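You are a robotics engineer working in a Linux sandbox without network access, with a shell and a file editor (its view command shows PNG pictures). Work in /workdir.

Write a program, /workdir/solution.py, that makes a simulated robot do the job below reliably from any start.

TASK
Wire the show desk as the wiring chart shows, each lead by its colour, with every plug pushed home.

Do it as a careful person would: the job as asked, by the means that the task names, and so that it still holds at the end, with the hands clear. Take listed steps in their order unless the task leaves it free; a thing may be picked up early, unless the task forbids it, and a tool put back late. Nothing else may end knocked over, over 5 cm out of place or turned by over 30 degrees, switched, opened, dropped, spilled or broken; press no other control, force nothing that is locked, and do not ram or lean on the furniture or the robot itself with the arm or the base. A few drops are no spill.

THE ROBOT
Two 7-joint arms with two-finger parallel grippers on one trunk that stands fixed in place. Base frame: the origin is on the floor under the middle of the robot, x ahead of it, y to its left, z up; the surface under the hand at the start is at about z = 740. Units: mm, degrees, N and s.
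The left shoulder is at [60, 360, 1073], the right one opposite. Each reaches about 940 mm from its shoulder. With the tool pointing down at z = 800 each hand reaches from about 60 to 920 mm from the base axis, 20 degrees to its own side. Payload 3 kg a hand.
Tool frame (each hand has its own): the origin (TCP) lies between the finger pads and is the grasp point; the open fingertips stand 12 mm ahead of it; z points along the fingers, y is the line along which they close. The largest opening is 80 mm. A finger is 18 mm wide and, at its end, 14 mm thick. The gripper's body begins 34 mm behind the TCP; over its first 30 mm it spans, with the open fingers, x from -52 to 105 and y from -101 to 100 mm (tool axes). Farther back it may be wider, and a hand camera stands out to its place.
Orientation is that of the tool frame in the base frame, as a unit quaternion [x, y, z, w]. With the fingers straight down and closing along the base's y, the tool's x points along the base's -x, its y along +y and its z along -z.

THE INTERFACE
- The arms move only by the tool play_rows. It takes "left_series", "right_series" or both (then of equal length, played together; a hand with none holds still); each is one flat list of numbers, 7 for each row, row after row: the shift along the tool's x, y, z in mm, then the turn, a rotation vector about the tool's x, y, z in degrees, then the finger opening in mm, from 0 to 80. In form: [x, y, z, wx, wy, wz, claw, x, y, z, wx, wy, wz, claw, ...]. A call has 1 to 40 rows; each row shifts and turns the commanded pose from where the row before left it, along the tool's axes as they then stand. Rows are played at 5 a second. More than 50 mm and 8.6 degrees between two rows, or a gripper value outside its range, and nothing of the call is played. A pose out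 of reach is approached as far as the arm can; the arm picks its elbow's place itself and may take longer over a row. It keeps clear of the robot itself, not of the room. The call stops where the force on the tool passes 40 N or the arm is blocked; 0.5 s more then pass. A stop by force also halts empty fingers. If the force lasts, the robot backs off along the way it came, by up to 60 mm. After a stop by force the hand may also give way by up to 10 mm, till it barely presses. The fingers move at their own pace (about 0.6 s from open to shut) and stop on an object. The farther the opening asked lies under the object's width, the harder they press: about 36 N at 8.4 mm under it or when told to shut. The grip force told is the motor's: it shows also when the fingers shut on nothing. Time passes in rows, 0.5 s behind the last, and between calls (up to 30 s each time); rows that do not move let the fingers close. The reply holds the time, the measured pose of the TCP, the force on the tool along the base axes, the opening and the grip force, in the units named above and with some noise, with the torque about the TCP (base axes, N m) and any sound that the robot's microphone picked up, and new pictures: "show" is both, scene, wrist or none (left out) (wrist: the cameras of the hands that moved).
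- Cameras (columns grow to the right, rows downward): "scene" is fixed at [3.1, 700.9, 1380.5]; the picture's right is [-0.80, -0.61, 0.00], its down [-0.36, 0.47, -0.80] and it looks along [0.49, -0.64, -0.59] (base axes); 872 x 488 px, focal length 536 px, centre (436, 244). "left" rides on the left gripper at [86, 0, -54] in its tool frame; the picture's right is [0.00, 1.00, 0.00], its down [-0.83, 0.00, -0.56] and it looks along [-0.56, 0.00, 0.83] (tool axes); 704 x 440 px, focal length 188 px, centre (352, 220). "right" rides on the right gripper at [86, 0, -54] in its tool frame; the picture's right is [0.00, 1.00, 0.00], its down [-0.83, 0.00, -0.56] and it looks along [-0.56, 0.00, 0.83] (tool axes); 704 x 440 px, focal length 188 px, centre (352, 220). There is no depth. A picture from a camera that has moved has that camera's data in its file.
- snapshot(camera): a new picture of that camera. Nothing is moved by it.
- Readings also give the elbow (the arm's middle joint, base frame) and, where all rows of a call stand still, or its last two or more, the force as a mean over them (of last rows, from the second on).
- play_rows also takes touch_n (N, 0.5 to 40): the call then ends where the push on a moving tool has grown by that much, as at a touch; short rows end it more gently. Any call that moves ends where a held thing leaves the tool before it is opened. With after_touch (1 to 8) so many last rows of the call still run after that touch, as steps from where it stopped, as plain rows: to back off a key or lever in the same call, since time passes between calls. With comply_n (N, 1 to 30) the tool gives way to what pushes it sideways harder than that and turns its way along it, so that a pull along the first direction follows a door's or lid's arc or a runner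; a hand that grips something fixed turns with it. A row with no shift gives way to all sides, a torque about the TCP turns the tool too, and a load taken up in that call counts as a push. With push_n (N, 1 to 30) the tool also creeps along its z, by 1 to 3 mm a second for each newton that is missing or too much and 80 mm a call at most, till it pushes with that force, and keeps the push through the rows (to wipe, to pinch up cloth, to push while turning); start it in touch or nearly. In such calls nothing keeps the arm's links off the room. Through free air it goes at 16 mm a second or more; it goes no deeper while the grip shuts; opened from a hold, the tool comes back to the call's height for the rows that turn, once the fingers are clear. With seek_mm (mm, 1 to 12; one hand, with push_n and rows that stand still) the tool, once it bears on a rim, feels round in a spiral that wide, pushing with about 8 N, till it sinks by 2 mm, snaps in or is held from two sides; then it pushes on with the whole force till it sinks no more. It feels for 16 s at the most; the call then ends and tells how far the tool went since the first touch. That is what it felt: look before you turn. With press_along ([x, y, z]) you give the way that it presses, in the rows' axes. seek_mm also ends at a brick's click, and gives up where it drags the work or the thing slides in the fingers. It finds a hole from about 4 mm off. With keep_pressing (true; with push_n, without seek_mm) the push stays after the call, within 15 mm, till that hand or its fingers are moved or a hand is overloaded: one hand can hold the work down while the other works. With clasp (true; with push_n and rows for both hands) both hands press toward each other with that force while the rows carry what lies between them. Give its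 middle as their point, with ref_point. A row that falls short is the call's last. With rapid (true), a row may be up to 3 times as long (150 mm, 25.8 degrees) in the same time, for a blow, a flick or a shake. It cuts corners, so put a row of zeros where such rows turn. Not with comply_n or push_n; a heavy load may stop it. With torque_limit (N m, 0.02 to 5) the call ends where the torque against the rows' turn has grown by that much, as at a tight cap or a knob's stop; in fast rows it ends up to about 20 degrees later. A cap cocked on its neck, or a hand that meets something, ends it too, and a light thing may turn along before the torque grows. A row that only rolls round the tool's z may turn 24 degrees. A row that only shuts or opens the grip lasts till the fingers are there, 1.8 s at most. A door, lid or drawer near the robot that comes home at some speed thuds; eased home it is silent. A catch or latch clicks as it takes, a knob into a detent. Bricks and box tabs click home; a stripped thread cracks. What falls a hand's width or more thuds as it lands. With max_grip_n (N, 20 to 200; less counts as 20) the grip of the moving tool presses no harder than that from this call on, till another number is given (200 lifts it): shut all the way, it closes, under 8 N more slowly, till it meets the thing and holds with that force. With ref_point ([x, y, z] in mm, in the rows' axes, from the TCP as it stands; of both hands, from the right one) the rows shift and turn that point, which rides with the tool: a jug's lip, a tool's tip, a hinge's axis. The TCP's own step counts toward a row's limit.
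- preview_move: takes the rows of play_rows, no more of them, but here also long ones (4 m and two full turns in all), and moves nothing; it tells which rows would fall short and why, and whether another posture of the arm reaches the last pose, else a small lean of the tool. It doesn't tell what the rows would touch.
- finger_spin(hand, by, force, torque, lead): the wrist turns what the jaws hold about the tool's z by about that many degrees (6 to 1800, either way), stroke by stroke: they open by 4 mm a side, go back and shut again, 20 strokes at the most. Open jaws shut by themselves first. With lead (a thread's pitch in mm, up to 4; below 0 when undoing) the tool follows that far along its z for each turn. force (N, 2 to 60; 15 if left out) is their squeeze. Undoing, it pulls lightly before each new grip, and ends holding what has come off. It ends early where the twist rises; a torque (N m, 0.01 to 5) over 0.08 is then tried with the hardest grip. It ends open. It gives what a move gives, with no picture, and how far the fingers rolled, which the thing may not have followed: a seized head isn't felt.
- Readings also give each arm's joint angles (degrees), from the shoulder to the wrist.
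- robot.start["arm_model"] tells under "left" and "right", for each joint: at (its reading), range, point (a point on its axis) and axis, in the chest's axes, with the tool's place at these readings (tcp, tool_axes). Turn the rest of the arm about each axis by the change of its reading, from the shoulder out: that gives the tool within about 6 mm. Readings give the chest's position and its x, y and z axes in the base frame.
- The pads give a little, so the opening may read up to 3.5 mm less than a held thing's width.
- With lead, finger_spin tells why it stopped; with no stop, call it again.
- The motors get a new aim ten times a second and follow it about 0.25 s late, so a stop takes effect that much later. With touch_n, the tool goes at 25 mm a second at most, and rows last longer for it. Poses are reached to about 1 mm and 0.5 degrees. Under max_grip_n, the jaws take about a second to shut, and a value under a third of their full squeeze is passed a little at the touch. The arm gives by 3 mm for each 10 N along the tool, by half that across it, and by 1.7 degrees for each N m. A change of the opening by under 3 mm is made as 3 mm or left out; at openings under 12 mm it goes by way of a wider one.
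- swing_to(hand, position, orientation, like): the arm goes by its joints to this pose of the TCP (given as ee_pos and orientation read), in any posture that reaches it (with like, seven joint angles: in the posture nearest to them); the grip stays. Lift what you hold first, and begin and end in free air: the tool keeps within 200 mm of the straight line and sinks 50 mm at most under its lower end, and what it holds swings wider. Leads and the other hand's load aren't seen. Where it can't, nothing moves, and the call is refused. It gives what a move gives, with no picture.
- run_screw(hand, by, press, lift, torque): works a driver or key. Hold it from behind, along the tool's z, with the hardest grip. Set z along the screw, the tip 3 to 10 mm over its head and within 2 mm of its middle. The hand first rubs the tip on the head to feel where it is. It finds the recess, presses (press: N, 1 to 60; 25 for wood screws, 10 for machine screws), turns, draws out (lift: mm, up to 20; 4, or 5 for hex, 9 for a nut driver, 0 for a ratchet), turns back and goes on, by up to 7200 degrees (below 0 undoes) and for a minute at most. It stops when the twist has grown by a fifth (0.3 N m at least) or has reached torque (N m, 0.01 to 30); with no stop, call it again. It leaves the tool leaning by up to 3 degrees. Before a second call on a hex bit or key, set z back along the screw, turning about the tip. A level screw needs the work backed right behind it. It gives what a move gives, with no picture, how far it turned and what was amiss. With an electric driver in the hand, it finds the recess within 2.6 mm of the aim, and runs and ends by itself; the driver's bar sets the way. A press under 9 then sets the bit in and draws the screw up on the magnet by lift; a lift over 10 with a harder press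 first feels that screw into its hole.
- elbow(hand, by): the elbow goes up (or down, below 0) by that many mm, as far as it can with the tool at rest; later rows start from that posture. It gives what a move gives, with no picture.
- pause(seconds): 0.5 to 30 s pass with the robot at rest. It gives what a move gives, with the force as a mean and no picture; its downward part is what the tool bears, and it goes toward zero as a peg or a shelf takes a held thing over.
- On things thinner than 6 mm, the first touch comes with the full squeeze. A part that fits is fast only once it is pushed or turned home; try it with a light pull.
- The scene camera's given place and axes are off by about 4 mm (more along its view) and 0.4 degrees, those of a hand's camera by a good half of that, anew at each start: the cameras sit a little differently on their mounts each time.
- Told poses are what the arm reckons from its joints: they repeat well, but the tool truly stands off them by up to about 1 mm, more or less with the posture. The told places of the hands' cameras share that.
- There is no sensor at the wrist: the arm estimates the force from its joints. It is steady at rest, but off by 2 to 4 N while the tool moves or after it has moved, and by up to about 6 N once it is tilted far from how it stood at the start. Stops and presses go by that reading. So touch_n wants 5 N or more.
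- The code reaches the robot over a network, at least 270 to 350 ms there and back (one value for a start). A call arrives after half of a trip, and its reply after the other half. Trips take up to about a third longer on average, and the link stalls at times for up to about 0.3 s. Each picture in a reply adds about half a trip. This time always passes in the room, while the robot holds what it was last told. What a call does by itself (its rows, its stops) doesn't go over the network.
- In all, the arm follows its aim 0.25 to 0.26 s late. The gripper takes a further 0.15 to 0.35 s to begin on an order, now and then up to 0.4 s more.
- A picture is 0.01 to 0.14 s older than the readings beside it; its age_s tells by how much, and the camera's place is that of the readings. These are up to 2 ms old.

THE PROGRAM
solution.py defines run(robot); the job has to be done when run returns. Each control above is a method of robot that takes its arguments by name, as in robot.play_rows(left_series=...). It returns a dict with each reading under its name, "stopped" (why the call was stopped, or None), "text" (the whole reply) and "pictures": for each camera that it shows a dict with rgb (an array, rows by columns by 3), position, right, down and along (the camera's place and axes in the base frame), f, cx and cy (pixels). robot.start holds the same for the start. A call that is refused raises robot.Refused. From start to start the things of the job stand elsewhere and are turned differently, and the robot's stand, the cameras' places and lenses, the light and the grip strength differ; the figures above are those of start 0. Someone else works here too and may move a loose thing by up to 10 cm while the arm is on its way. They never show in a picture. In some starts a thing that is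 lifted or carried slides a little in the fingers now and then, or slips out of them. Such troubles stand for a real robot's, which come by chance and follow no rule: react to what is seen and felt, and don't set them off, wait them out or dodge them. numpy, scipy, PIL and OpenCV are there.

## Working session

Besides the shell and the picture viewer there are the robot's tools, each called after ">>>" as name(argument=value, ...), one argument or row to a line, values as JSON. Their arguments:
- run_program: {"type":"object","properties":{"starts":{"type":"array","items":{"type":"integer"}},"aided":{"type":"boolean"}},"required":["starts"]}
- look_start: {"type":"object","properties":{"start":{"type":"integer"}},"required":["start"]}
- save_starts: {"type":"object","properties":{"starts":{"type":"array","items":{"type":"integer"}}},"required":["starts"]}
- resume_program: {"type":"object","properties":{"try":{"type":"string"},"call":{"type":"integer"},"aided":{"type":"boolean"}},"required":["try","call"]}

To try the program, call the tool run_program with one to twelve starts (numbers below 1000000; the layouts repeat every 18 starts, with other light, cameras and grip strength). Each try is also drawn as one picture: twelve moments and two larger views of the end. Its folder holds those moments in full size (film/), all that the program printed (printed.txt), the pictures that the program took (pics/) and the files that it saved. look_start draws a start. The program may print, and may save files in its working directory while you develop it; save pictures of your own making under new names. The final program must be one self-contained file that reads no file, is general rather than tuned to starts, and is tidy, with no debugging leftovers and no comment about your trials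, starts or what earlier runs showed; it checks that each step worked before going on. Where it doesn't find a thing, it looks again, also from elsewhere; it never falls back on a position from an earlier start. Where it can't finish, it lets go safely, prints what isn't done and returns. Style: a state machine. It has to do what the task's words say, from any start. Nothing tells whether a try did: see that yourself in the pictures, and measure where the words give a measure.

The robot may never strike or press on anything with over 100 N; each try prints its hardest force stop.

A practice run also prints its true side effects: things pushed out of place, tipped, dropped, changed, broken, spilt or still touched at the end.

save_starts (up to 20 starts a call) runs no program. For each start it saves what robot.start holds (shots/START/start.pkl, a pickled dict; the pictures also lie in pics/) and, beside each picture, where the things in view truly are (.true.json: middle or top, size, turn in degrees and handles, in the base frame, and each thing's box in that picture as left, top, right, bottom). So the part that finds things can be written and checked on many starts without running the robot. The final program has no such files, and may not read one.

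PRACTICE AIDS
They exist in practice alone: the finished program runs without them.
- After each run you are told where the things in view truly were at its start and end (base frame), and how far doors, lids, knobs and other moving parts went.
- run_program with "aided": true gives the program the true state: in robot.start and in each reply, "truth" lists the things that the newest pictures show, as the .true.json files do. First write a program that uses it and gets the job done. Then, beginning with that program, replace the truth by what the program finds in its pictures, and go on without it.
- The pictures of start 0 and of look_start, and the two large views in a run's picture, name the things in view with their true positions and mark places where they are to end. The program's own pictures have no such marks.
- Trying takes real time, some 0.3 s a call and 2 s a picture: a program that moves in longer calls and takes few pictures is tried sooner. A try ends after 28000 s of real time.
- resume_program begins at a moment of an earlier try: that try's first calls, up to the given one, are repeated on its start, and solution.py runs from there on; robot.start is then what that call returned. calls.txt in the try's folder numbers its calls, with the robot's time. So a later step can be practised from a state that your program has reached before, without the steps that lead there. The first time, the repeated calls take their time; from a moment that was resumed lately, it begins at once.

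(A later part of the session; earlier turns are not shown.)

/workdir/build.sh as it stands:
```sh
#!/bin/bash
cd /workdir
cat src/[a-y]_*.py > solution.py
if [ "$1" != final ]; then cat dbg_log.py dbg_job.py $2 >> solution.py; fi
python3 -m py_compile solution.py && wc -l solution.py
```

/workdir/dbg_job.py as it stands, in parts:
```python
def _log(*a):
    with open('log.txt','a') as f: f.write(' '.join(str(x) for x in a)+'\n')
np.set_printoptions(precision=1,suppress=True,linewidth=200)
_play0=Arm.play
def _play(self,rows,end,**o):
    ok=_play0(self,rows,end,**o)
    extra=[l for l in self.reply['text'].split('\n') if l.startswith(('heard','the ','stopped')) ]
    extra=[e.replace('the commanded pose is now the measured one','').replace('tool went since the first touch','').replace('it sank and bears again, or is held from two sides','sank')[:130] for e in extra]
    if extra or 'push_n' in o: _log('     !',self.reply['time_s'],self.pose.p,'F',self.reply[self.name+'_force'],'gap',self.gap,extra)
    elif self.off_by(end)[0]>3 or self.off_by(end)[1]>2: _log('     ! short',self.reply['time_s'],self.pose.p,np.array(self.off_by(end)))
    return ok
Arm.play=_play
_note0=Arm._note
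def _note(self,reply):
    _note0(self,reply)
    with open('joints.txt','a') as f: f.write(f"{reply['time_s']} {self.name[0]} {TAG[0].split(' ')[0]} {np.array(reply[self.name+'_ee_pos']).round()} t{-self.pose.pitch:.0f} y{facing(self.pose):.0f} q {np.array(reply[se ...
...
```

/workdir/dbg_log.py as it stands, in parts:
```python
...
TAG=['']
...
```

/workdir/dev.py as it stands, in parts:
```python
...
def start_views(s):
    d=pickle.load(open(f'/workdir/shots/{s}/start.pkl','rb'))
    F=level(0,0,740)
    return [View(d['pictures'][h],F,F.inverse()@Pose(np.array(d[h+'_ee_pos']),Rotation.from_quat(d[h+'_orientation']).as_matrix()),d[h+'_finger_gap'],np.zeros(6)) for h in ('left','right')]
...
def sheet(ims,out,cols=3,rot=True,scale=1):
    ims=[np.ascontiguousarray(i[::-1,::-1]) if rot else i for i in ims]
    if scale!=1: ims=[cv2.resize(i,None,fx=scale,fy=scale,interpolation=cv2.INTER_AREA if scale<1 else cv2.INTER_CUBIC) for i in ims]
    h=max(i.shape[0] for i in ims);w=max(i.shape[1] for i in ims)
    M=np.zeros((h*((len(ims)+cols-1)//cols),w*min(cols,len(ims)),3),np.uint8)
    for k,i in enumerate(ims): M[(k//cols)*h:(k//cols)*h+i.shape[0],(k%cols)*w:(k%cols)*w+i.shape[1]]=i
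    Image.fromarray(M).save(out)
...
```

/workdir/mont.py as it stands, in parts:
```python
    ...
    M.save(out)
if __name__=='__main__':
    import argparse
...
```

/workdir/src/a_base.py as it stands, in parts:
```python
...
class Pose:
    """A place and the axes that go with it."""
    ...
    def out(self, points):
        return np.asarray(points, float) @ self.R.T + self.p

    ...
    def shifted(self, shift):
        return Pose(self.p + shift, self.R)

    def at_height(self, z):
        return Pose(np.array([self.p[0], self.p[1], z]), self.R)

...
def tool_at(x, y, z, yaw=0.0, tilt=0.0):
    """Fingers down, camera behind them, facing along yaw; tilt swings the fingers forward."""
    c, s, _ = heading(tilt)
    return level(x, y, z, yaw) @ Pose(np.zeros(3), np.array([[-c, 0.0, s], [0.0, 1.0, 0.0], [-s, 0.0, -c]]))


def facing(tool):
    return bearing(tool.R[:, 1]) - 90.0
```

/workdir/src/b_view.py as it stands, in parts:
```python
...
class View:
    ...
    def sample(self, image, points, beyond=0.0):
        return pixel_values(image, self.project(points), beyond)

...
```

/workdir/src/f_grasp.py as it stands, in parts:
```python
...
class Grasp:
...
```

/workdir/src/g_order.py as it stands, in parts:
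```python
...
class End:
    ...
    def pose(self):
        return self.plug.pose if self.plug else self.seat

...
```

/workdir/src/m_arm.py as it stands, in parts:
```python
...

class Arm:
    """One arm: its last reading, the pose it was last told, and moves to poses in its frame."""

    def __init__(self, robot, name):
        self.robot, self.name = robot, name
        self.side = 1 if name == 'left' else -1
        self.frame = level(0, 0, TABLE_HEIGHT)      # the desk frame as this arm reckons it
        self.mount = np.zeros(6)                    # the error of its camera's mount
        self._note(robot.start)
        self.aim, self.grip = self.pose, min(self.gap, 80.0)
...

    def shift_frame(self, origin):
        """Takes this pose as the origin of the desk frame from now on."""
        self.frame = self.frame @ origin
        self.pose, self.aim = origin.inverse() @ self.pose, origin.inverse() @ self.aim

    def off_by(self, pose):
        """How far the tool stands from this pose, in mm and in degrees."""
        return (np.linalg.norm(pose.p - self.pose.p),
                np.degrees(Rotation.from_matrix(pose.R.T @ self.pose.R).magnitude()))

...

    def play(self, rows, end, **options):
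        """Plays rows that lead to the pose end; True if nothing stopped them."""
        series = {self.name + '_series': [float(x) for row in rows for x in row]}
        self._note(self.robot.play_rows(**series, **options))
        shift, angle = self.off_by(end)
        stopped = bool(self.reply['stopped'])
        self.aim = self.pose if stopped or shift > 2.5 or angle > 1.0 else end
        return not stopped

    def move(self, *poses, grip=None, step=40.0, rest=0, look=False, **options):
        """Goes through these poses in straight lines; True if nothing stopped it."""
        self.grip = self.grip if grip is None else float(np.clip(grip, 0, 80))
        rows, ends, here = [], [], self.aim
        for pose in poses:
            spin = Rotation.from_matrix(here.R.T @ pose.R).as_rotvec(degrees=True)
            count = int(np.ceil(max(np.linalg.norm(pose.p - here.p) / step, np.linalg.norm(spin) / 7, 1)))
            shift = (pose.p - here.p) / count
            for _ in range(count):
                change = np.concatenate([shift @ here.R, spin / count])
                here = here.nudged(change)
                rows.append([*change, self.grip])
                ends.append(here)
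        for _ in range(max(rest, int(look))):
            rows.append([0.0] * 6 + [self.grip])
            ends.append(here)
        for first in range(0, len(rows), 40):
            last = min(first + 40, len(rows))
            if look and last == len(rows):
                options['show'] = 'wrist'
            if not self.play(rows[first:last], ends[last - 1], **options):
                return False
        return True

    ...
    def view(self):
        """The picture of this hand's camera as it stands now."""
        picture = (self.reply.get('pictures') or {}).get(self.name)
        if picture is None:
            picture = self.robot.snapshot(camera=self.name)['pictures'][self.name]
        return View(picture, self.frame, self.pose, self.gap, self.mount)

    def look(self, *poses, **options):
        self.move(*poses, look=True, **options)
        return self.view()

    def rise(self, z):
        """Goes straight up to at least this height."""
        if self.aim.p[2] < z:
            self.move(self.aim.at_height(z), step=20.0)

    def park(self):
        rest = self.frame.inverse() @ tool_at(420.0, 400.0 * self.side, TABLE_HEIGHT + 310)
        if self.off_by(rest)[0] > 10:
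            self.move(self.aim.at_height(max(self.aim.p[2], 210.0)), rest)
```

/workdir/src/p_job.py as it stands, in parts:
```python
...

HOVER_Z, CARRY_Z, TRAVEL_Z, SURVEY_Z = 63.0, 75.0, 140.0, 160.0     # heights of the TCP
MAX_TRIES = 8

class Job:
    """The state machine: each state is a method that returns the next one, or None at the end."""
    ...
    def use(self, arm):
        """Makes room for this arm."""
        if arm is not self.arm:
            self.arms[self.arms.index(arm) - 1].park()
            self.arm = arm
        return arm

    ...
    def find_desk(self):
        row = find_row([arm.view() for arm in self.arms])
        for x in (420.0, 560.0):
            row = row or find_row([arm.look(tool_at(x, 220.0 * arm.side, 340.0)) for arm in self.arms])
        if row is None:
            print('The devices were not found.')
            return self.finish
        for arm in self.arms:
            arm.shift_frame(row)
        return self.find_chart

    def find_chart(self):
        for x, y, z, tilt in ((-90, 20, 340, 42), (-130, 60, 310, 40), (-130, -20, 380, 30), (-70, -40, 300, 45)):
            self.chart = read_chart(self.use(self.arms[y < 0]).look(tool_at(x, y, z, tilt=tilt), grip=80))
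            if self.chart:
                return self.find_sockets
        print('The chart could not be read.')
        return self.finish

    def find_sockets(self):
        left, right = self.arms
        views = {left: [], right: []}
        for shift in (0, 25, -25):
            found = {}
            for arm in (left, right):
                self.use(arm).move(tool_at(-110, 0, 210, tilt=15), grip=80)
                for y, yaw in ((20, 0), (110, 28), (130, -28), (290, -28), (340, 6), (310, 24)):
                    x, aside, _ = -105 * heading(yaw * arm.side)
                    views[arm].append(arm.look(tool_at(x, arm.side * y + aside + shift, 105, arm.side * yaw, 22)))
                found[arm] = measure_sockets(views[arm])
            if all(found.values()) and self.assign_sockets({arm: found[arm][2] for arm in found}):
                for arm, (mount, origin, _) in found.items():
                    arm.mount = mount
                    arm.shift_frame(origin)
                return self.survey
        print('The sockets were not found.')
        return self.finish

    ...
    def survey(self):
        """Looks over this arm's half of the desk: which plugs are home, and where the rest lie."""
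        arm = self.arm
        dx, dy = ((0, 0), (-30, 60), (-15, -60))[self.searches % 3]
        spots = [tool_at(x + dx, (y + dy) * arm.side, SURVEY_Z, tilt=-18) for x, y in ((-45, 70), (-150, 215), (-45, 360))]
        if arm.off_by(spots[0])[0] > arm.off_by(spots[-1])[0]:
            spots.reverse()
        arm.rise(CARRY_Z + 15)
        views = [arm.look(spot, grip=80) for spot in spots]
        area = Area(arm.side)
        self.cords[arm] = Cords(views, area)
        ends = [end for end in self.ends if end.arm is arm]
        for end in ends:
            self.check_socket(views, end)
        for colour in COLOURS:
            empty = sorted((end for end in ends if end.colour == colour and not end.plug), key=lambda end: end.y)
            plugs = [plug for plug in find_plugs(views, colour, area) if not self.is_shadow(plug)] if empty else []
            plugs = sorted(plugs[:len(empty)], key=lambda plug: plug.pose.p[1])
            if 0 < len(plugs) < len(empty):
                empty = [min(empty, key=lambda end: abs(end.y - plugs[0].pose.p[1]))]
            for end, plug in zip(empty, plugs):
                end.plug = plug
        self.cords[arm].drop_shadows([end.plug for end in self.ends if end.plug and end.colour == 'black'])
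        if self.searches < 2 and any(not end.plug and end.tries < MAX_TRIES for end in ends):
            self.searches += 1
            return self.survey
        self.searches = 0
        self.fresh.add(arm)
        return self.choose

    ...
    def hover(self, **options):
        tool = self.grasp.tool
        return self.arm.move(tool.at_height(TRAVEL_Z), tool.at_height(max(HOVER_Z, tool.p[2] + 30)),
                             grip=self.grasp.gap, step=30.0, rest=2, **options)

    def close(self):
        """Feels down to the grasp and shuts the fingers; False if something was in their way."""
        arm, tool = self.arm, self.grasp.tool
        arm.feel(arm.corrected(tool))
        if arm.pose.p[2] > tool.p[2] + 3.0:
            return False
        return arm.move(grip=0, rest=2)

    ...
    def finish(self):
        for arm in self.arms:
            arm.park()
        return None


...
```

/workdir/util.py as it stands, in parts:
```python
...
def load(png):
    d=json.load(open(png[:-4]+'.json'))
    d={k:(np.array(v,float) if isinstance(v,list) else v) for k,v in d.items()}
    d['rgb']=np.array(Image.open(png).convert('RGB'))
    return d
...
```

>>> run_program(
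  starts=[0,7],
  aided=true,
)

```text
start 0: the program ran to its end; ended at 190 s after 82 calls; force stops 0; side effects: none; picture: runs/008_start0/film.png
truly, at the start (base frame, mm): yellow lead middle [346.0, 232.0, 743.0]; yellow plug middle [472.0, 252.0, 746.0], turned -95.0 degrees; yellow plug middle [467.0, 192.0, 746.0], turned -95.0 degrees; green lead middle [334.0, 414.0, 743.0]; green plug middle [464.0, 411.0, 747.0], turned -105.0 degrees; green plug middle [449.0, 353.0, 747.0], turned -105.0 degrees; red lead middle [343.0, 100.0, 743.0]; red plug middle [473.0, 115.0, 747.0], turned -97.0 degrees; red plug middle [467.0, 56.0, 747.0], turned -97.0 degrees; orange lead middle [263.0, -58.0, 743.0]; orange plug middle [392.0, -38.0, 745.0], turned -94.0 degrees; orange plug middle [382.0, -99.0, 746.0], turned -96.0 degrees; black lead middle [374.0, -117.0, 743.0]; black plug middle [500.0, -99.0, 746.0], turned -97.0 degrees; black plug middle [497.0, -160.0, 746.0], turned -96.0 degrees; blue lead middle [337.0, -372.0, 743.0]
truly, at the end (base frame, mm): yellow lead middle [346.0, 232.0, 743.0]; yellow plug middle [472.0, 252.0, 746.0], turned -95.0 degrees; yellow plug middle [467.0, 192.0, 746.0], turned -95.0 degrees; green lead middle [334.0, 414.0, 743.0]; green plug middle [464.0, 411.0, 747.0], turned -105.0 degrees; green plug middle [449.0, 353.0, 747.0], turned -105.0 degrees; red lead middle [343.0, 100.0, 743.0]; red plug middle [473.0, 115.0, 747.0], turned -97.0 degrees; red plug middle [467.0, 56.0, 747.0], turned -97.0 degrees; orange lead middle [263.0, -58.0, 743.0]; orange plug middle [392.0, -38.0, 745.0], turned -94.0 degrees; orange plug middle [382.0, -99.0, 746.0], turned -96.0 degrees; black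 lead middle [374.0, -117.0, 743.0]; black plug middle [500.0, -99.0, 746.0], turned -97.0 degrees; black plug middle [497.0, -160.0, 746.0], turned -96.0 degrees; blue lead middle [337.0, -372.0, 743.0]

start 7: the program ran to its end; ended at 182 s after 81 calls; force stops 0; side effects: none; picture: runs/008_start7/film.png
truly, at the start (base frame, mm): yellow lead middle [353.0, 236.0, 744.0]; yellow plug middle [483.0, 223.0, 746.0], turned -103.0 degrees; yellow plug middle [460.0, 171.0, 746.0], turned -107.0 degrees; green lead middle [357.0, 303.0, 744.0]; green plug middle [462.0, 377.0, 747.0], turned -67.0 degrees; green plug middle [487.0, 322.0, 747.0], turned -70.0 degrees; red lead middle [343.0, 112.0, 745.0]; red plug middle [462.0, 148.0, 749.0], turned 115.0 degrees; red plug middle [466.0, 95.0, 747.0], turned 76.0 degrees; orange lead middle [388.0, -136.0, 743.0]; orange plug middle [516.0, -145.0, 745.0], turned -108.0 degrees; orange plug middle [497.0, -202.0, 745.0], turned -108.0 degrees; black lead middle [419.0, -1.0, 743.0]; black plug middle [547.0, -6.0, 746.0], turned -106.0 degrees; black plug middle [532.0, -64.0, 746.0], turned -106.0 degrees; blue lead middle [380.0, -232.0, 743.0]
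truly, at the end (base frame, mm): yellow lead middle [353.0, 236.0, 744.0]; yellow plug middle [483.0, 223.0, 746.0], turned -103.0 degrees; yellow plug middle [460.0, 171.0, 746.0], turned -107.0 degrees; green lead middle [357.0, 303.0, 744.0]; green plug middle [462.0, 377.0, 747.0], turned -67.0 degrees; green plug middle [487.0, 322.0, 747.0], turned -70.0 degrees; red lead middle [343.0, 112.0, 745.0]; red plug middle [462.0, 148.0, 749.0], turned 115.0 degrees; red plug middle [466.0, 95.0, 747.0], turned 76.0 degrees; orange lead middle [388.0, -136.0, 743.0]; orange plug middle [516.0, -145.0, 745.0], turned -108.0 degrees; orange plug middle [497.0, -202.0, 745.0], turned -108.0 degrees; black lead middle [419.0, -1.0, 743.0]; black plug middle [547.0, -6.0, 746.0], turned -106.0 degrees; black plug middle [532.0, -64.0, 746.0], turned -106.0 degrees; blue lead middle [380.0, -232.0, 743.0]
```

```bash
cd /workdir && grep ' r ' runs/008_start0/joints.txt | cut -c1-110 | sed -E 's/ +/ /g'; grep -e leant -e short -e elbow runs/008_start[07]/log.txt | cut -c1-330 | head -8; grep -e elbow runs/008_start0/joints.txt runs/008_start7/joints.txt -B1 | grep ' l ' | sed -E 's/ +/ /g' | cut -c24-
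```

```text
0.0 r [ 537 -139 1079] t-0 y0 q [ 20 -4 5 122 0 62 24] e [ 114 -333 1394]
4.4 r [ 421 -400 1050] t-0 y0 q [ 6 -32 -12 153 -7 59 -0] e [ -39 -387 1383]
29.6 r [435 3 950] t15 y-0 q [ 18 3 27 138 -23 31 64] e [ 132 -297 1385]
32.0 r [439 -17 845] t22 y-0 q [ 24 17 15 138 -67 19 101] e [ 203 -272 1353]
34.1 r [452 -57 845] t22 y-28 q [ 25 15 13 139 -56 29 116] e [ 196 -274 1357]
36.9 r [ 451 -176 845] t22 y28 q [ 10 13 2 144 -112 -6 96] e [ 210 -332 1362]
39.1 r [ 451 -336 845] t22 y28 q [ -45 16 32 144 -134 -10 91] e [ 199 -438 1358]
41.4 r [ 440 -326 845] t22 y-6 q [ -47 7 39 154 -113 4 109] e [ 169 -400 1378]
43.2 r [ 449 -263 845] t22 y-24 q [-38 6 45 155 -86 16 114] e [ 170 -371 1380]
45.2 r elbow [ 449 -263 845] t22 y-24 q [-38 6 45 155 -86 16 114] e [ 169 -371 1381]
47.8 r survey [ 501 -356 900] t-18 y0 q [-59 13 59 135 -13 57 10] e [ 180 -421 1371]
49.8 r survey [ 396 -211 900] t-18 y-0 q [-48 -13 71 150 23 54 4] e [ 90 -276 1387]
52.6 r survey [500 -66 901] t-18 y-0 q [-22 31 56 118 -18 60 44] e [ 272 -371 1321]
55.6 r pick [396 -97 780] t8 y20 q [ -3 24 30 146 -72 13 74] e [ 257 -329 1331]
59.1 r carry [ 436 -246 819] t-25 y0 q [-41 25 52 140 -18 51 28] e [ 239 -428 1338]
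61.4 r line [ 486 -246 784] t8 y0 q [-20 23 25 145 -62 12 64] e [ 254 -392 1334]
62.8 r line [ 486 -246 829] t8 y-0 q [-30 15 37 150 -44 14 49] e [ 210 -388 1362]
64.6 r survey [ 500 -356 900] t-18 y0 q [-53 12 53 135 -10 56 8] e [ 180 -409 1373]
66.7 r survey [ 395 -210 900] t-18 y0 q [-44 -10 67 150 20 53 7] e [ 95 -289 1390]
68.7 r survey [501 -66 899] t-18 y0 q [-21 30 55 118 -17 60 44] e [ 272 -368 1321]
72.6 r pick [ 396 -246 779] t8 y-30 q [-131 -16 157 164 12 -3 46] e [ 188 -260 1356]
75.5 r carry [436 -96 819] t-25 y0 q [-111 -28 142 128 35 59 6] e [ 180 -188 1323]
77.8 r line [486 -96 784] t8 y-0 q [-107 -31 148 137 45 15 2] e [ 168 -161 1308]
79.2 r line [485 -96 830] t8 y-0 q [-98 -25 136 139 37 20 8] e [ 143 -182 1334]
81.0 r survey [501 -66 899] t-18 y0 q [-106 -26 134 117 30 64 11] e [ 169 -193 1331]
83.1 r survey [ 395 -212 899] t-18 y0 q [-103 8 124 150 0 51 22] e [ 127 -373 1392]
85.1 r survey [ 501 -356 899] t-18 y0 q [-117 -16 117 135 16 58 -12] e [ 180 -284 1367]
86.5 r elbow [ 500 -356 900] t-18 y0 q [-129 -11 129 135 10 57 -8] e [ 180 -313 1373]
89.5 r pick [ 396 -326 780] t8 y-0 q [-161 -15 161 167 -26 -11 27] e [ 217 -334 1358]
91.0 r carry [ 395 -326 819] t8 y-0 q [-165 -3 165 170 -23 -1 24] e [ 158 -355 1385]
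95.3 r line [ 485 -346 785] t8 y-0 q [-116 -32 132 146 80 20 -56] e [ 209 -197 1314]
96.7 r line [ 485 -346 830] t8 y-0 q [-105 -24 119 150 64 21 -44] e [ 174 -219 1345]
98.6 r survey [ 500 -357 900] t-18 y-0 q [-103 -30 103 134 32 63 -24] e [ 177 -210 1338]
100.6 r survey [ 396 -211 900] t-18 y-0 q [-60 -30 84 148 40 63 -9] e [ 57 -191 1353]
102.6 r survey [500 -66 900] t-18 y-0 q [-90 -39 115 116 45 73 2] e [ 135 -134 1297]
105.5 r pick [395 -36 779] t8 y30 q [-79 -36 135 139 73 21 -37] e [ 72 -121 1295]
108.1 r carry [435 24 820] t-25 y0 q [-91 -46 128 111 53 74 7] e [ 132 -99 1256]
110.5 r line [485 24 785] t8 y-0 q [-81 -52 127 120 64 36 4] e [ 82 -73 1228]
112.0 r line [486 24 831] t8 y-0 q [-77 -48 121 122 58 39 7] e [ 70 -89 1255]
114.0 r elbow [486 24 830] t8 y-0 q [-116 -27 160 126 8 23 40] e [ 179 -183 1320]
118.6 r use [ 444 -233 1010] t3 y0 q [-114 31 133 151 -30 53 41] e [ 68 -491 1372]
189.8 r elbow [ 441 -248 1012] t3 y0 q [-122 30 138 152 -27 52 37] e [ 50 -480 1377]
runs/008_start0/log.txt:ap: 80.0 | right_finger_force: 0.1 | right_joint angles: [-37.8, 6.4, 45.2, 155.1, -86.3, 15.7, 114.1] | right_elbow: [169.0, -371.0, 1381.0] | right hand out of reach, approached as far as the arm can: row 1 | chest position: [-0.2, 0.2, 1073.0] | chest axes: [[1.0, 0.0, 0.0], [0.0, 1.0, 0.0], [0.0, 0.0,
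runs/008_start0/log.txt:right_finger_force: 0.0 | right_joint angles: [-128.8, -11.1, 129.3, 135.0, 10.3, 56.6, -7.5] | right_elbow: [180.1, -313.0, 1373.0] | right hand out of reach, approached as far as the arm can: row 1 | chest position: [-0.2, 0.1, 1073.0] | chest axes: [[1.0, 0.0, 0.0], [0.0, 1.0, 0.0001], [0.0, -0.0001, 1
runs/008_start0/log.txt:     ! short 91.0 [-149.8 -330.5   79.1] [44.3 32.8]
runs/008_start0/log.txt:p: 80.0 | right_finger_force: 0.1 | right_joint angles: [-116.3, -26.7, 160.2, 126.2, 7.6, 23.2, 39.5] | right_elbow: [179.0, -182.9, 1320.0] | right hand out of reach, approached as far as the arm can: row 1 | chest position: [-0.2, 0.2, 1073.0] | chest axes: [[1.0, 0.0, 0.0], [0.0, 1.0, 0.0], [0.0, 0.0,
runs/008_start0/log.txt: [0.8, 0.2, 1.5] | right_torque: [0.03, 0.26, 0.01] | right_finger_gap: 80.0 | right_finger_force: 0.0 | right_joint angles: [-116.4, -26.7, 160.2, 126.1, 7.8, 23.3, 39.3] | right_elbow: [179.0, -182.9, 1320.0] | chest position: [-0.2, 0.2, 1073.0] | chest axes: [[1.0, 0.0, 0.0], [0.0, 1.0, 0.0], [0.0, 0.
runs/008_start0/log.txt:     ! 118.6 [-100.8 -237.3  270.1] F [1.4, 1.9, 0.9] gap 80.0 ['the right forearm leant on something, up to 80 N', 'stopped in row 13 (right hand): the arm was blocked (forearm on something outside); ']
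runs/008_start0/log.txt:     ! 121.3 [-45.  359.4 160.6] F [1.2, -1.2, -1.9] gap 80.0 ['the right forearm leant on something, up to 21 N']
runs/008_start0/log.txt:     ! 124.1 [-149.7  214.4  160.4] F [0.6, -0.8, 1.1] gap 80.0 ['the right forearm leant on something, up to 17 N']
txt:115.2 l elbow [ 420 400 1050] t-0 y-0 q [ 5 -32 -10 153 -7 59 -1] e [ -39 383 1383]
txt-157.1 l survey [500 364 901] t-18 y-0 q [ 17 7 -17 135 2 56 -2] e [ 179 350 1377]
txt:158.2 l elbow [500 364 901] t-18 y-0 q [ 17 7 -17 135 2 56 -2] e [ 179 349 1377]
txt-182.5 l line [484 -15 830] t8 y0 q [ 27 25 13 127 -27 25 63] e [ 235 249 1325]
txt:183.7 l elbow [484 -15 830] t8 y0 q [ 27 25 13 127 -27 25 63] e [ 235 249 1325]
txt:187.6 l elbow [ 419 400 1049] t0 y-0 q [ 2 -32 -8 153 -5 59 -2] e [ -41 376 1383]
txt:108.3 l elbow [ 420 400 1050] t0 y-0 q [ 150 34 -158 153 14 60 -18] e [ -25 275 1377]
txt-149.7 l survey [549 362 900] t-18 y0 q [ 109 -48 -103 122 -45 75 32] e [ 216 567 1272]
txt:151.8 l elbow [549 362 900] t-18 y0 q [ 148 -16 -148 125 -10 60 7] e [ 215 405 1357]
txt-177.1 l line [534 -19 829] t8 y0 q [ 158 -61 -113 113 -78 59 85] e [ 359 396 1199]
txt:178.4 l elbow [534 -19 829] t8 y0 q [ 164 -52 -121 114 -69 51 82] e [ 343 368 1235]
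txt:182.2 l elbow [ 419 398 1051] t0 y-0 q [ 65 -69 -58 149 -53 87 39] e [ 5 642 1227]
```

```bash
cd /workdir && cat > kin.py <<'EOF'
from dev import *
def model(s,h): 
    d=pickle.load(open(f'/workdir/shots/{s}/start.pkl','rb')); return d['arm_model'][h]
def fk(m,q):
    T=Pose(np.zeros(3),np.eye(3)); pts=[]
    for a,p,ax,qq in zip(m['at'],m['point'],m['axis'],q):
        pts.append(T.out(p)+[0,0,1073])
        R=Rotation.from_rotvec(np.array(ax)/np.linalg.norm(ax)*(qq-a),degrees=True).as_matrix(); p=np.array(p)
        T=T@Pose(p-R@p,R)
    return (T@Pose(np.array(m['tcp']),np.array(m['tool_axes']).T)).shifted([0,0,1073]),pts
def ik(m,pose,like):
    lo,hi=np.array(m['range']).T
    def r(q):
        T,_=fk(m,q); return np.r_[T.p-pose.p,5*Rotation.from_matrix(pose.R.T@T.R).as_rotvec(degrees=True),0.01*(q-like)]
    f=least_squares(r,np.array(like,float),bounds=(lo+1,hi-1)); return f.x,np.linalg.norm(f.fun[:6])
if __name__=='__main__':
    m=model(0,'right'); like=np.array([0,0,0,130,0,60,0.])
    for yaw in (0,40,-40):
      print('yaw',yaw)
      for x in (280,320,360,400,500,630):
        row=[]
        for y in (-450,-360,-260,-150,0):
            q,e=ik(m,tool_at(x,y,754,yaw,8),like); _,pts=fk(m,q)
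            row.append(f'e{e:.0f} {q[0]:4.0f},{q[2]:4.0f},{q[3]:3.0f},{q[4]:4.0f},{q[5]:3.0f} y{pts[3][1]:.0f}')
        print(x,' | '.join(row))
    ims=[]
    for s in (0,6,14):
        v=start_views(s)[1]; xs=np.arange(900,100,-2.);ys=np.arange(0,-1000,-2.)
        P=np.stack(np.broadcast_arrays(xs[:,None],ys,0.),-1); im=np.ascontiguousarray(v.sample(v.rgb,P).astype(np.uint8))
        for y in range(0,1000,100): cv2.line(im,(y//2,380),(y//2,400),(255,0,255)); cv2.putText(im,str(y),(y//2,375),0,.35,(255,0,255))
        ims.append(im)
    sheet(ims,'v/a.png',3,rot=False)
EOF
python3 kin.py
```

```text
yaw 0
280 e16  -75,  57,173,  55,-32 y-554 | e0  -85,  51,169,-129, 24 y-558 | e13   77, -56,173, -53,-32 y-160 | e0   49,   9,168,  36,-17 y-210 | e0   84, -18,151,  15,  2 y-156
320 e0  -58,  42,173,  37,-27 y-500 | e0  -72,  45,163,-123, 18 y-530 | e0   57, -40,173, -33,-25 y-223 | e0   49,   1,165,  32,-13 y-214 | e0   77, -17,147,  11,  3 y-158
360 e0  -18,  -4,170, -14,-18 y-424 | e0   -0,   0,172,   0,-21 y-360 | e0   20,   4,169,  15,-18 y-289 | e0   49,  -5,160,  25, -9 y-217 | e0   70, -16,143,   7,  5 y-161
400 e0  -19,  -0,164, -12,-13 y-423 | e0   -0,   0,166,   0,-15 y-360 | e0   21,   0,163,  13,-13 y-290 | e0   47,  -8,155,  18, -5 y-221 | e0   63, -14,139,   4,  7 y-166
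500 e0  -17,   4,148,  -5, -2 y-418 | e0   -0,   0,150,   0, -3 y-360 | e0   19,  -4,148,   5, -2 y-296 | e0   37,  -9,141,   5,  3 y-236 | e0   49,  -8,125,  -2, 14 y-179
630 e0  -11,   2,124,   0, 12 y-407 | e0    0,  -0,125,   0, 11 y-360 | e0   13,  -2,124,  -0, 12 y-308 | e0   25,  -4,117,  -1, 16 y-255 | e0   36,  -4,101,  -4, 26 y-194
yaw 40
280 e0  -83,  61,173,  58,-31 y-581 | e21  -60,  62,173,  61,-32 y-522 | e15  -25,  55,173,  53,-32 y-391 | e0   38,   9,171,  12,-20 y-234 | e0   68,  -6,153,   8, -5 y-173
320 e0  -60,  41,173,  28,-17 y-492 | e0  -51,  54,173,  47,-28 y-485 | e0  -15,  39,173,  33,-25 y-359 | e0   35,   5,167,   7,-16 y-244 | e0   60,  -5,149,   1, -2 y-179
360 e0  -32,   0,166, -39,-12 y-460 | e0   -8,  -2,170, -24,-17 y-391 | e0   11,   2,169,  -9,-17 y-320 | e0   32,   3,162,   1,-12 y-254 | e0   53,  -3,145,  -4,  0 y-188
400 e0  -38,  10,161, -34, -7 y-467 | e0  -13,   3,164, -26,-12 y-400 | e0    8,   3,163, -13,-12 y-330 | e0   28,   2,157,  -4, -8 y-264 | e0   46,  -1,140,  -8,  3 y-197
500 e0  -36,  18,146, -19,  4 y-468 | e0  -21,  14,148, -19,  1 y-417 | e0   -2,  10,147, -16, -0 y-354 | e0   16,   6,141, -12,  3 y-289 | e0   33,   5,126, -12, 11 y-218
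630 e0  -26,  15,122,  -9, 17 y-454 | e0  -16,  14,124, -10, 15 y-412 | e0   -4,  12,123, -10, 14 y-361 | e0    9,  10,117, -10, 17 y-304 | e0   24,   8,101, -10, 24 y-231
yaw -40
280 e17   28, -56,173, -54,-32 y-316 | e21  -30,  47,173,  61,-32 y-412 | e0    7,  36,173,  56,-28 y-287 | e0   74, -12,165,  46, -5 y-186 | e0   89, -23,148,  14, 11 y-153
320 e0   20, -43,173, -37,-27 y-344 | e0  -20,  34,173,  47,-29 y-384 | e0   29,   8,171,  40,-17 y-259 | e0   72, -18,162,  38, -2 y-187 | e0   83, -22,144,  12, 12 y-152
360 e0   -9,  -2,170,  11,-18 y-393 | e0    8,   2,170,  24,-17 y-329 | e0   36,  -2,165,  40,-11 y-252 | e0   69, -21,158,  31,  0 y-188 | e0   77, -21,140,  10, 13 y-151
400 e0   -6,  -3,164,  15,-12 y-383 | e0   13,  -3,164,  27,-12 y-320 | e0   41, -11,160,  34, -6 y-246 | e0   64, -22,153,  25,  3 y-191 | e0   71, -20,135,   8, 15 y-152
500 e0    4, -10,147,  16, -0 y-360 | e0   21, -14,148,  19,  1 y-303 | e0   38, -18,146,  18,  4 y-247 | e0   51, -20,138,  13, 10 y-201 | e0   58, -16,121,   4, 22 y-157
630 e0    5, -12,123,  10, 14 y-354 | e0   16, -14,124,  10, 15 y-308 | e0   27, -15,122,   9, 17 y-261 | e0   36, -15,115,   6, 22 y-218 | e0   44, -12, 97,   2, 33 y-169
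```

View /workdir/v/a.png

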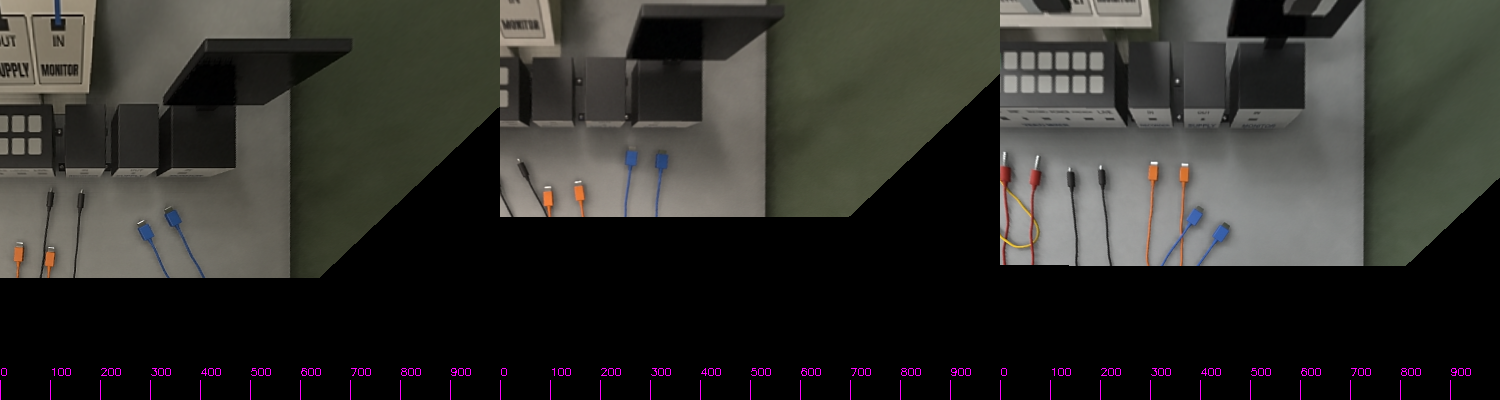

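```bash
cd /workdir && python3 - <<'EOF'
p='src/m_arm.py'; s=open(p).read()
s=s.replace('''class Arm:
''','''SHOULDER = np.array([60.0, 360.0, 1073.0])      # the left one, in the base frame
UPRIGHT = [0.0, 0.0, 0.0, 130.0, 0.0, 60.0, 0.0]    # joint angles with the elbow over the shoulder


class Arm:
''')
s=s.replace('''    def shift_frame(self, origin):''','''    def _arrive(self, reply, end):
        """Notes the reply to a move that was to lead to the pose end; True if nothing stopped it."""
        self._note(reply)
        shift, angle = self.off_by(end)
        self.aim = self.pose if reply['stopped'] or shift > 2.5 or angle > 1.0 else end
        return not reply['stopped']

    def shift_frame(self, origin):''')
a=s.index("    def play(self"); b=s.index("    def move(self")
s=s[:a]+'''    def reaches(self, tool):
        """Whether this pose lies far enough from the shoulder for the elbow to stay upright."""
        x, y, z = (self.frame @ tool).out([0, 0, -207]) - SHOULDER * [1, self.side, 1]
        return np.hypot(np.hypot(x, y) - 88, z) > 225

    def play(self, rows, end, **options):
        """Plays rows that lead to the pose end; True if nothing stopped them."""
        series = {self.name + '_series': [float(x) for row in rows for x in row]}
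        return self._arrive(self.robot.play_rows(**series, **options), end)

    def swing(self, pose):
        """Goes through free air by the joints, since straight moves let the elbow drift aside."""
        goal = self.frame @ pose
        try:
            reply = self.robot.swing_to(hand=self.name, position=goal.p.tolist(), like=UPRIGHT,
                                        orientation=Rotation.from_matrix(goal.R).as_quat().tolist())
        except self.robot.Refused:
            return self.move(pose)
        return self._arrive(reply, pose)

'''+s[b:]
a=s.index("    def park(self)")
s=s[:a]+'''    def park(self):
        rest = tool_at(-120.0, 370.0 * self.side, 300.0)
        if self.off_by(rest)[0] > 10:
            self.rise(SURVEY_Z)
            self.swing(rest)
'''
s=s.replace('''    def look(self, *poses, **options):
        self.move(*poses, look=True, **options)
        return self.view()
''','''    def look(self, pose, swing=True):
        """The picture from this pose, with the fingers out of the way."""
        if swing:
            self.swing(pose)
        self.move(pose, grip=80, look=True)
        return self.view()
''')
s=s.replace("UPRIGHT = [","HOVER_Z, CARRY_Z, TRAVEL_Z, SURVEY_Z = 63.0, 75.0, 140.0, 160.0     # heights of the TCP\nUPRIGHT = [")
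open(p,'w').write(s)

p='src/p_job.py'; s=open(p).read()
s=s.replace("HOVER_Z, CARRY_Z, TRAVEL_Z, SURVEY_Z = 63.0, 75.0, 140.0, 160.0     # heights of the TCP\n","")
s=s.replace("""            print('The devices were not found.')
            return self.finish""","""            print('The devices were not found.')
            return None""")
s=s.replace(".look(tool_at(x, y, z, tilt=tilt), grip=80))",".look(tool_at(x, y, z, tilt=tilt), swing=False))")
s=s.replace("""                self.use(arm).move(tool_at(-110, 0, 210, tilt=15), grip=80)""","""                self.use(arm).swing(tool_at(-110, 0, 210, tilt=10))""")
s=s.replace("""                    views[arm].append(arm.look(tool_at(x, arm.side * y + aside + shift, 105, arm.side * yaw, 22)))""","""                    spot = tool_at(x, arm.side * y + aside + shift, 105, arm.side * yaw, 22)
                    views[arm].append(arm.look(spot, swing=False))
                arm.move(tool_at(-100, arm.pose.p[1], SURVEY_Z))""")
s=s.replace("views = [arm.look(spot, grip=80) for spot in spots]","views = [arm.look(spot) for spot in spots]")
s=s.replace("""        tool = self.grasp.tool
        return self.arm.move(tool.at_height(TRAVEL_Z), tool.at_height(max(HOVER_Z, tool.p[2] + 30)),
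                             grip=self.grasp.gap, step=30.0, rest=2, **options)""","""        arm, tool = self.arm, self.grasp.tool
        x, y, z = tool.p
        return (arm.swing(tool_at(np.clip(x, -150, -60), y, TRAVEL_Z, facing(tool), -8)) and
                arm.move(tool.at_height(max(HOVER_Z, z + 30)), grip=self.grasp.gap, step=30.0, rest=2, **options))""")
open(p,'w').write(s)

s=open('dbg_job.py').read()
s=s.replace("""_play0=Arm.play
def _play(self,rows,end,**o):
    ok=_play0(self,rows,end,**o)""","""_play0=Arm._arrive
def _play(self,reply,end):
    ok=_play0(self,reply,end)""").replace("if extra or 'push_n' in o:","if extra:").replace("Arm.play=_play","Arm._arrive=_play")
open('dbg_job.py','w').write(s)
EOF
cat > exp_elbow.py <<'EOF'

def run(robot):
    J=Job(robot); J.find_desk(); J.find_chart(); J.find_sockets()
    for arm in J.arms[::-1]:
        TAG[0]='use'; J.use(arm); s=arm.side
        for k,(px,py,sy,yaw) in enumerate(((-150,100,250,20),(-150,250,100,-30),(-160,330,350,0),(-150,40,-20,30),(-100,330,90,-45),(-100,330,350,45))):
            TAG[0]='survey'
            sp=[tool_at(x,y*s,SURVEY_Z,tilt=-18) for x,y in ((-45,70),(-150,215),(-45,360))]
            if arm.off_by(sp[0])[0]>arm.off_by(sp[-1])[0]: sp.reverse()
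            for p in sp: arm.swing(p)
            if k==0: _log(arm.reply['text'][-500:])
            TAG[0]='pick'; J.grasp=Grasp(tool_at(px,py*s,14,yaw,8),30); J.hover(); arm.move(tool_at(px,py*s,35,yaw,8),step=30)
            TAG[0]='carry'; arm.move(tool_at(px,py*s,75,yaw,8),tool_at(-110,sy*s,80,0,-25),step=20)
            TAG[0]='line'; arm.move(tool_at(-60,sy*s,75,0,8),tool_at(-60,sy*s,45,0,8),step=20); arm.rise(90)
    J.finish()
EOF
./build.sh dbg exp_elbow.py
```

```text
1453 solution.py
```

>>> run_program(
  starts=[0,6],
  aided=true,
)

```text
start 0: the program ran to its end; ended at 272 s after 131 calls; force stops 0; side effects: none; picture: runs/009_start0/film.png
truly, at the start (base frame, mm): yellow lead middle [346.0, 232.0, 743.0]; yellow plug middle [472.0, 252.0, 746.0], turned -95.0 degrees; yellow plug middle [467.0, 192.0, 746.0], turned -95.0 degrees; green lead middle [334.0, 414.0, 743.0]; green plug middle [464.0, 411.0, 747.0], turned -105.0 degrees; green plug middle [449.0, 353.0, 747.0], turned -105.0 degrees; red lead middle [343.0, 100.0, 743.0]; red plug middle [473.0, 115.0, 747.0], turned -97.0 degrees; red plug middle [467.0, 56.0, 747.0], turned -97.0 degrees; orange lead middle [263.0, -58.0, 743.0]; orange plug middle [392.0, -38.0, 745.0], turned -94.0 degrees; orange plug middle [382.0, -99.0, 746.0], turned -96.0 degrees; black lead middle [374.0, -117.0, 743.0]; black plug middle [500.0, -99.0, 746.0], turned -97.0 degrees; black plug middle [497.0, -160.0, 746.0], turned -96.0 degrees; blue lead middle [337.0, -372.0, 743.0]
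truly, at the end (base frame, mm): yellow lead middle [346.0, 232.0, 743.0]; yellow plug middle [472.0, 252.0, 746.0], turned -95.0 degrees; yellow plug middle [467.0, 192.0, 746.0], turned -95.0 degrees; green lead middle [334.0, 414.0, 743.0]; green plug middle [464.0, 411.0, 747.0], turned -105.0 degrees; green plug middle [449.0, 353.0, 747.0], turned -105.0 degrees; red lead middle [343.0, 100.0, 743.0]; red plug middle [473.0, 115.0, 747.0], turned -97.0 degrees; red plug middle [467.0, 56.0, 747.0], turned -97.0 degrees; orange lead middle [263.0, -58.0, 743.0]; orange plug middle [392.0, -38.0, 745.0], turned -94.0 degrees; orange plug middle [382.0, -99.0, 746.0], turned -96.0 degrees; black lead middle [374.0, -117.0, 743.0]; black plug middle [500.0, -99.0, 746.0], turned -97.0 degrees; black plug middle [497.0, -160.0, 746.0], turned -96.0 degrees; blue lead middle [337.0, -372.0, 743.0]

start 6: the program ran to its end; ended at 273 s after 131 calls; force stops 0; side effects: none; picture: runs/009_start6/film.png
truly, at the start (base frame, mm): yellow lead middle [463.0, 291.0, 743.0]; yellow plug middle [589.0, 315.0, 746.0], turned -93.0 degrees; yellow plug middle [586.0, 255.0, 746.0], turned -93.0 degrees; green lead middle [423.0, 429.0, 743.0]; green plug middle [553.0, 421.0, 747.0], turned -107.0 degrees; green plug middle [535.0, 363.0, 747.0], turned -107.0 degrees; red lead middle [466.0, 125.0, 743.0]; red plug middle [593.0, 155.0, 747.0], turned -90.0 degrees; red plug middle [593.0, 95.0, 747.0], turned -90.0 degrees; orange lead middle [385.0, -143.0, 744.0]; orange plug middle [504.0, -98.0, 746.0], turned -86.0 degrees; orange plug middle [514.0, -159.0, 745.0], turned -81.0 degrees; black lead middle [436.0, -75.0, 743.0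]; black plug middle [537.0, 7.0, 746.0], turned -64.0 degrees; black plug middle [560.0, -49.0, 746.0], turned -64.0 degrees; blue lead middle [456.0, -278.0, 743.0]
truly, at the end (base frame, mm): yellow lead middle [463.0, 291.0, 743.0]; yellow plug middle [589.0, 315.0, 746.0], turned -93.0 degrees; yellow plug middle [586.0, 255.0, 746.0], turned -93.0 degrees; green lead middle [423.0, 429.0, 743.0]; green plug middle [553.0, 421.0, 747.0], turned -107.0 degrees; green plug middle [535.0, 363.0, 747.0], turned -107.0 degrees; red lead middle [466.0, 125.0, 743.0]; red plug middle [593.0, 155.0, 747.0], turned -90.0 degrees; red plug middle [593.0, 95.0, 747.0], turned -90.0 degrees; orange lead middle [385.0, -143.0, 744.0]; orange plug middle [504.0, -98.0, 746.0], turned -86.0 degrees; orange plug middle [514.0, -159.0, 745.0], turned -81.0 degrees; black lead middle [436.0, -75.0, 743.0]; black plug middle [537.0, 7.0, 746.0], turned -64.0 degrees; black plug middle [560.0, -49.0, 746.0], turned -64.0 degrees; blue lead middle [456.0, -278.0, 743.0]
```

```bash
cd /workdir && grep ' r ' runs/009_start0/joints.txt | sed -E 's/ +/ /g' | awk 'NR<=14 || !/survey/' | cut -c1-100; cut -c1-420 runs/009_start0/log.txt runs/009_start6/log.txt | head -12; for s in 0 6; do grep ' r ' runs/009_start$s/joints.txt | sed -E 's/.*e \[ *-?[0-9]+ +(-?[0-9]+) .*/\1/' | sort -n | head -2; done
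```

```text
0.0 r [ 537 -139 1079] t-0 y0 q [ 20 -4 5 122 0 62 24] e [ 114 -333 1394]
3.1 r [ 424 -366 1040] t-0 y0 q [ -0 -31 -1 154 -0 57 -1] e [ -31 -360 1387]
29.5 r [434 4 949] t10 y-0 q [ 39 3 6 136 -13 34 56] e [ 132 -290 1384]
31.2 r [439 -16 845] t22 y-0 q [ 52 16 -12 140 -55 13 93] e [ 176 -241 1354]
33.4 r [452 -57 845] t22 y-28 q [ 53 15 -14 140 -46 24 110] e [ 171 -246 1358]
36.2 r [ 451 -176 845] t22 y28 q [ 13 14 -1 141 -122 -7 108] e [ 211 -325 1360]
38.4 r [ 452 -336 845] t22 y28 q [ -47 16 34 144 -135 -9 93] e [ 198 -440 1358]
40.6 r [ 440 -325 845] t22 y-6 q [ -47 7 40 154 -113 4 110] e [ 169 -400 1378]
42.4 r [ 448 -263 846] t22 y-24 q [-38 6 46 155 -86 16 114] e [ 168 -370 1381]
44.7 r [ 444 -263 900] t0 y0 q [-21 -9 37 157 10 31 7] e [ 94 -320 1395]
47.5 r survey [ 500 -356 900] t-18 y0 q [ 0 7 0 135 0 56 0] e [ 180 -359 1377]
49.7 r survey [ 396 -212 900] t-18 y0 q [ 11 -4 10 150 9 52 14] e [ 113 -334 1394]
51.8 r survey [501 -66 900] t-18 y0 q [ 25 18 6 119 8 58 26] e [ 217 -276 1347]
54.3 r pick [395 -96 880] t-8 y20 q [ 28 3 10 146 3 39 16] e [ 141 -301 1384]
56.1 r pick [395 -96 803] t8 y20 q [ 33 15 1 154 -27 4 40] e [ 194 -272 1358]
57.2 r pick [395 -96 775] t8 y20 q [ 38 20 -5 152 -30 -0 44] e [ 212 -250 1340]
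60.2 r carry [ 435 -246 820] t-25 y-0 q [ 2 15 12 140 4 49 11] e [ 219 -336 1357]
62.5 r line [ 485 -246 785] t8 y-0 q [ 15 19 -3 151 -18 2 30] e [ 237 -316 1344]
63.9 r line [ 486 -247 830] t8 y-0 q [ 10 10 2 153 -14 9 27] e [ 195 -331 1369]
73.5 r pick [ 395 -246 880] t-8 y-30 q [-11 -9 30 160 19 34 32] e [ 88 -323 1396]
75.6 r pick [ 395 -246 803] t8 y-30 q [ -1 9 11 161 -58 8 97] e [ 189 -348 1373]
76.7 r pick [ 395 -246 775] t8 y-30 q [ 4 16 4 156 -75 6 112] e [ 226 -343 1354]
79.7 r carry [435 -97 820] t-25 y0 q [ -8 28 39 129 -6 51 35] e [ 269 -339 1323]
82.0 r line [485 -96 785] t8 y0 q [ 13 26 14 137 -42 14 66] e [ 259 -293 1323]
83.5 r line [485 -97 830] t8 y-0 q [ 8 18 21 140 -33 19 58] e [ 228 -308 1348]
93.2 r pick [ 396 -326 880] t-8 y0 q [-23 -11 31 162 11 36 -3] e [ 83 -324 1397]
95.5 r pick [ 385 -326 803] t8 y-0 q [ 0 8 -9 165 -67 -3 58] e [ 187 -373 1374]
97.1 r pick [ 385 -326 775] t8 y-0 q [ 1 18 -10 153 -110 -4 102] e [ 236 -372 1348]
99.9 r carry [ 436 -346 820] t-25 y0 q [-25 15 26 143 -8 49 8] e [ 212 -392 1360]
102.2 r line [ 485 -345 785] t8 y-0 q [ -9 19 4 152 -33 1 28] e [ 238 -382 1346]
103.7 r line [ 485 -346 830] t8 y-0 q [-22 10 20 156 -21 8 18] e [ 191 -384 1371]
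111.1 r pick [395 -36 880] t-8 y30 q [ 22 9 22 138 -2 41 15] e [ 165 -285 1373]
113.0 r pick [395 -36 803] t8 y30 q [ 33 18 7 146 -26 8 35] e [ 204 -255 1347]
114.0 r pick [396 -36 775] t8 y30 q [ 37 24 2 145 -29 4 38] e [ 219 -236 1330]
116.8 r carry [435 25 820] t-25 y-0 q [ 21 32 21 115 6 54 37] e [ 267 -249 1300]
119.2 r line [485 24 784] t8 y-0 q [ 38 32 3 124 -20 20 60] e [ 242 -211 1299]
120.7 r line [485 24 830] t8 y-0 q [ 37 25 5 126 -18 24 58] e [ 223 -229 1324]
128.0 r pick [ 445 -326 880] t-8 y-45 q [-24 -4 28 155 14 34 37] e [ 124 -346 1393]
129.9 r pick [ 446 -326 803] t8 y-45 q [ -6 11 4 157 -46 9 89] e [ 202 -368 1367]
130.9 r pick [ 446 -325 775] t8 y-45 q [ 0 18 -3 154 -57 5 99] e [ 234 -364 1349]
134.8 r carry [435 -85 820] t-25 y0 q [ -8 28 39 128 -6 51 36] e [ 272 -336 1321]
137.0 r line [485 -86 785] t8 y-0 q [ 14 26 14 136 -42 15 67] e [ 260 -289 1321]
138.4 r line [485 -86 830] t8 y-0 q [ 9 19 21 139 -34 19 60] e [ 230 -304 1346]
147.2 r pick [ 446 -326 880] t-8 y45 q [ 23 -3 -17 154 -10 36 -30] e [ 126 -358 1393]
149.2 r pick [ 446 -326 803] t8 y45 q [ 4 11 7 158 40 5 -74] e [ 201 -341 1367]
150.2 r pick [ 445 -326 776] t8 y45 q [ -3 18 15 156 47 0 -82] e [ 234 -348 1349]
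153.1 r carry [ 435 -347 821] t-25 y0 q [ 21 14 -19 143 7 50 -4] e [ 211 -330 1361]
155.4 r line [ 486 -346 785] t8 y0 q [ 11 18 -4 153 22 1 -15] e [ 236 -332 1346]
156.9 r line [ 485 -346 829] t8 y0 q [ 21 10 -16 156 14 8 -9] e [ 190 -334 1371]
158.5 r use [ 485 -346 900] t8 y0 q [ 24 -5 -23 157 -6 20 6] e [ 118 -369 1394]
160.5 r use [ 425 -366 1040] t0 y0 q [ -1 -31 -0 154 0 57 -1] e [ -30 -359 1387]
.1
left_joint angles: [-3.2, -30.8, 0.9, 153.7, 0.6, 57.0, -2.5]
left_elbow: [-31.0, 353.9, 1386.9]
right_ee_pos: [500.9, -66.3, 899.6]
right_orientation: [-0.001, 0.988, 0.0, -0.155]
right_force: [0.6, 0.0, 2.6]
right_torque: [0.22, -0.05, -0.04]
right_finger_gap: 80.0
right_finger_force: 0.1
right_joint angles: [25.2, 18.5, 6.1, 118.9, 8.5, 58.4, 25.7]
right_elbow: [217.2, -276.0, 1346.9]
chest position: [-0.2, 0.2, 1073.0]
-440
-400
-414
-381
```

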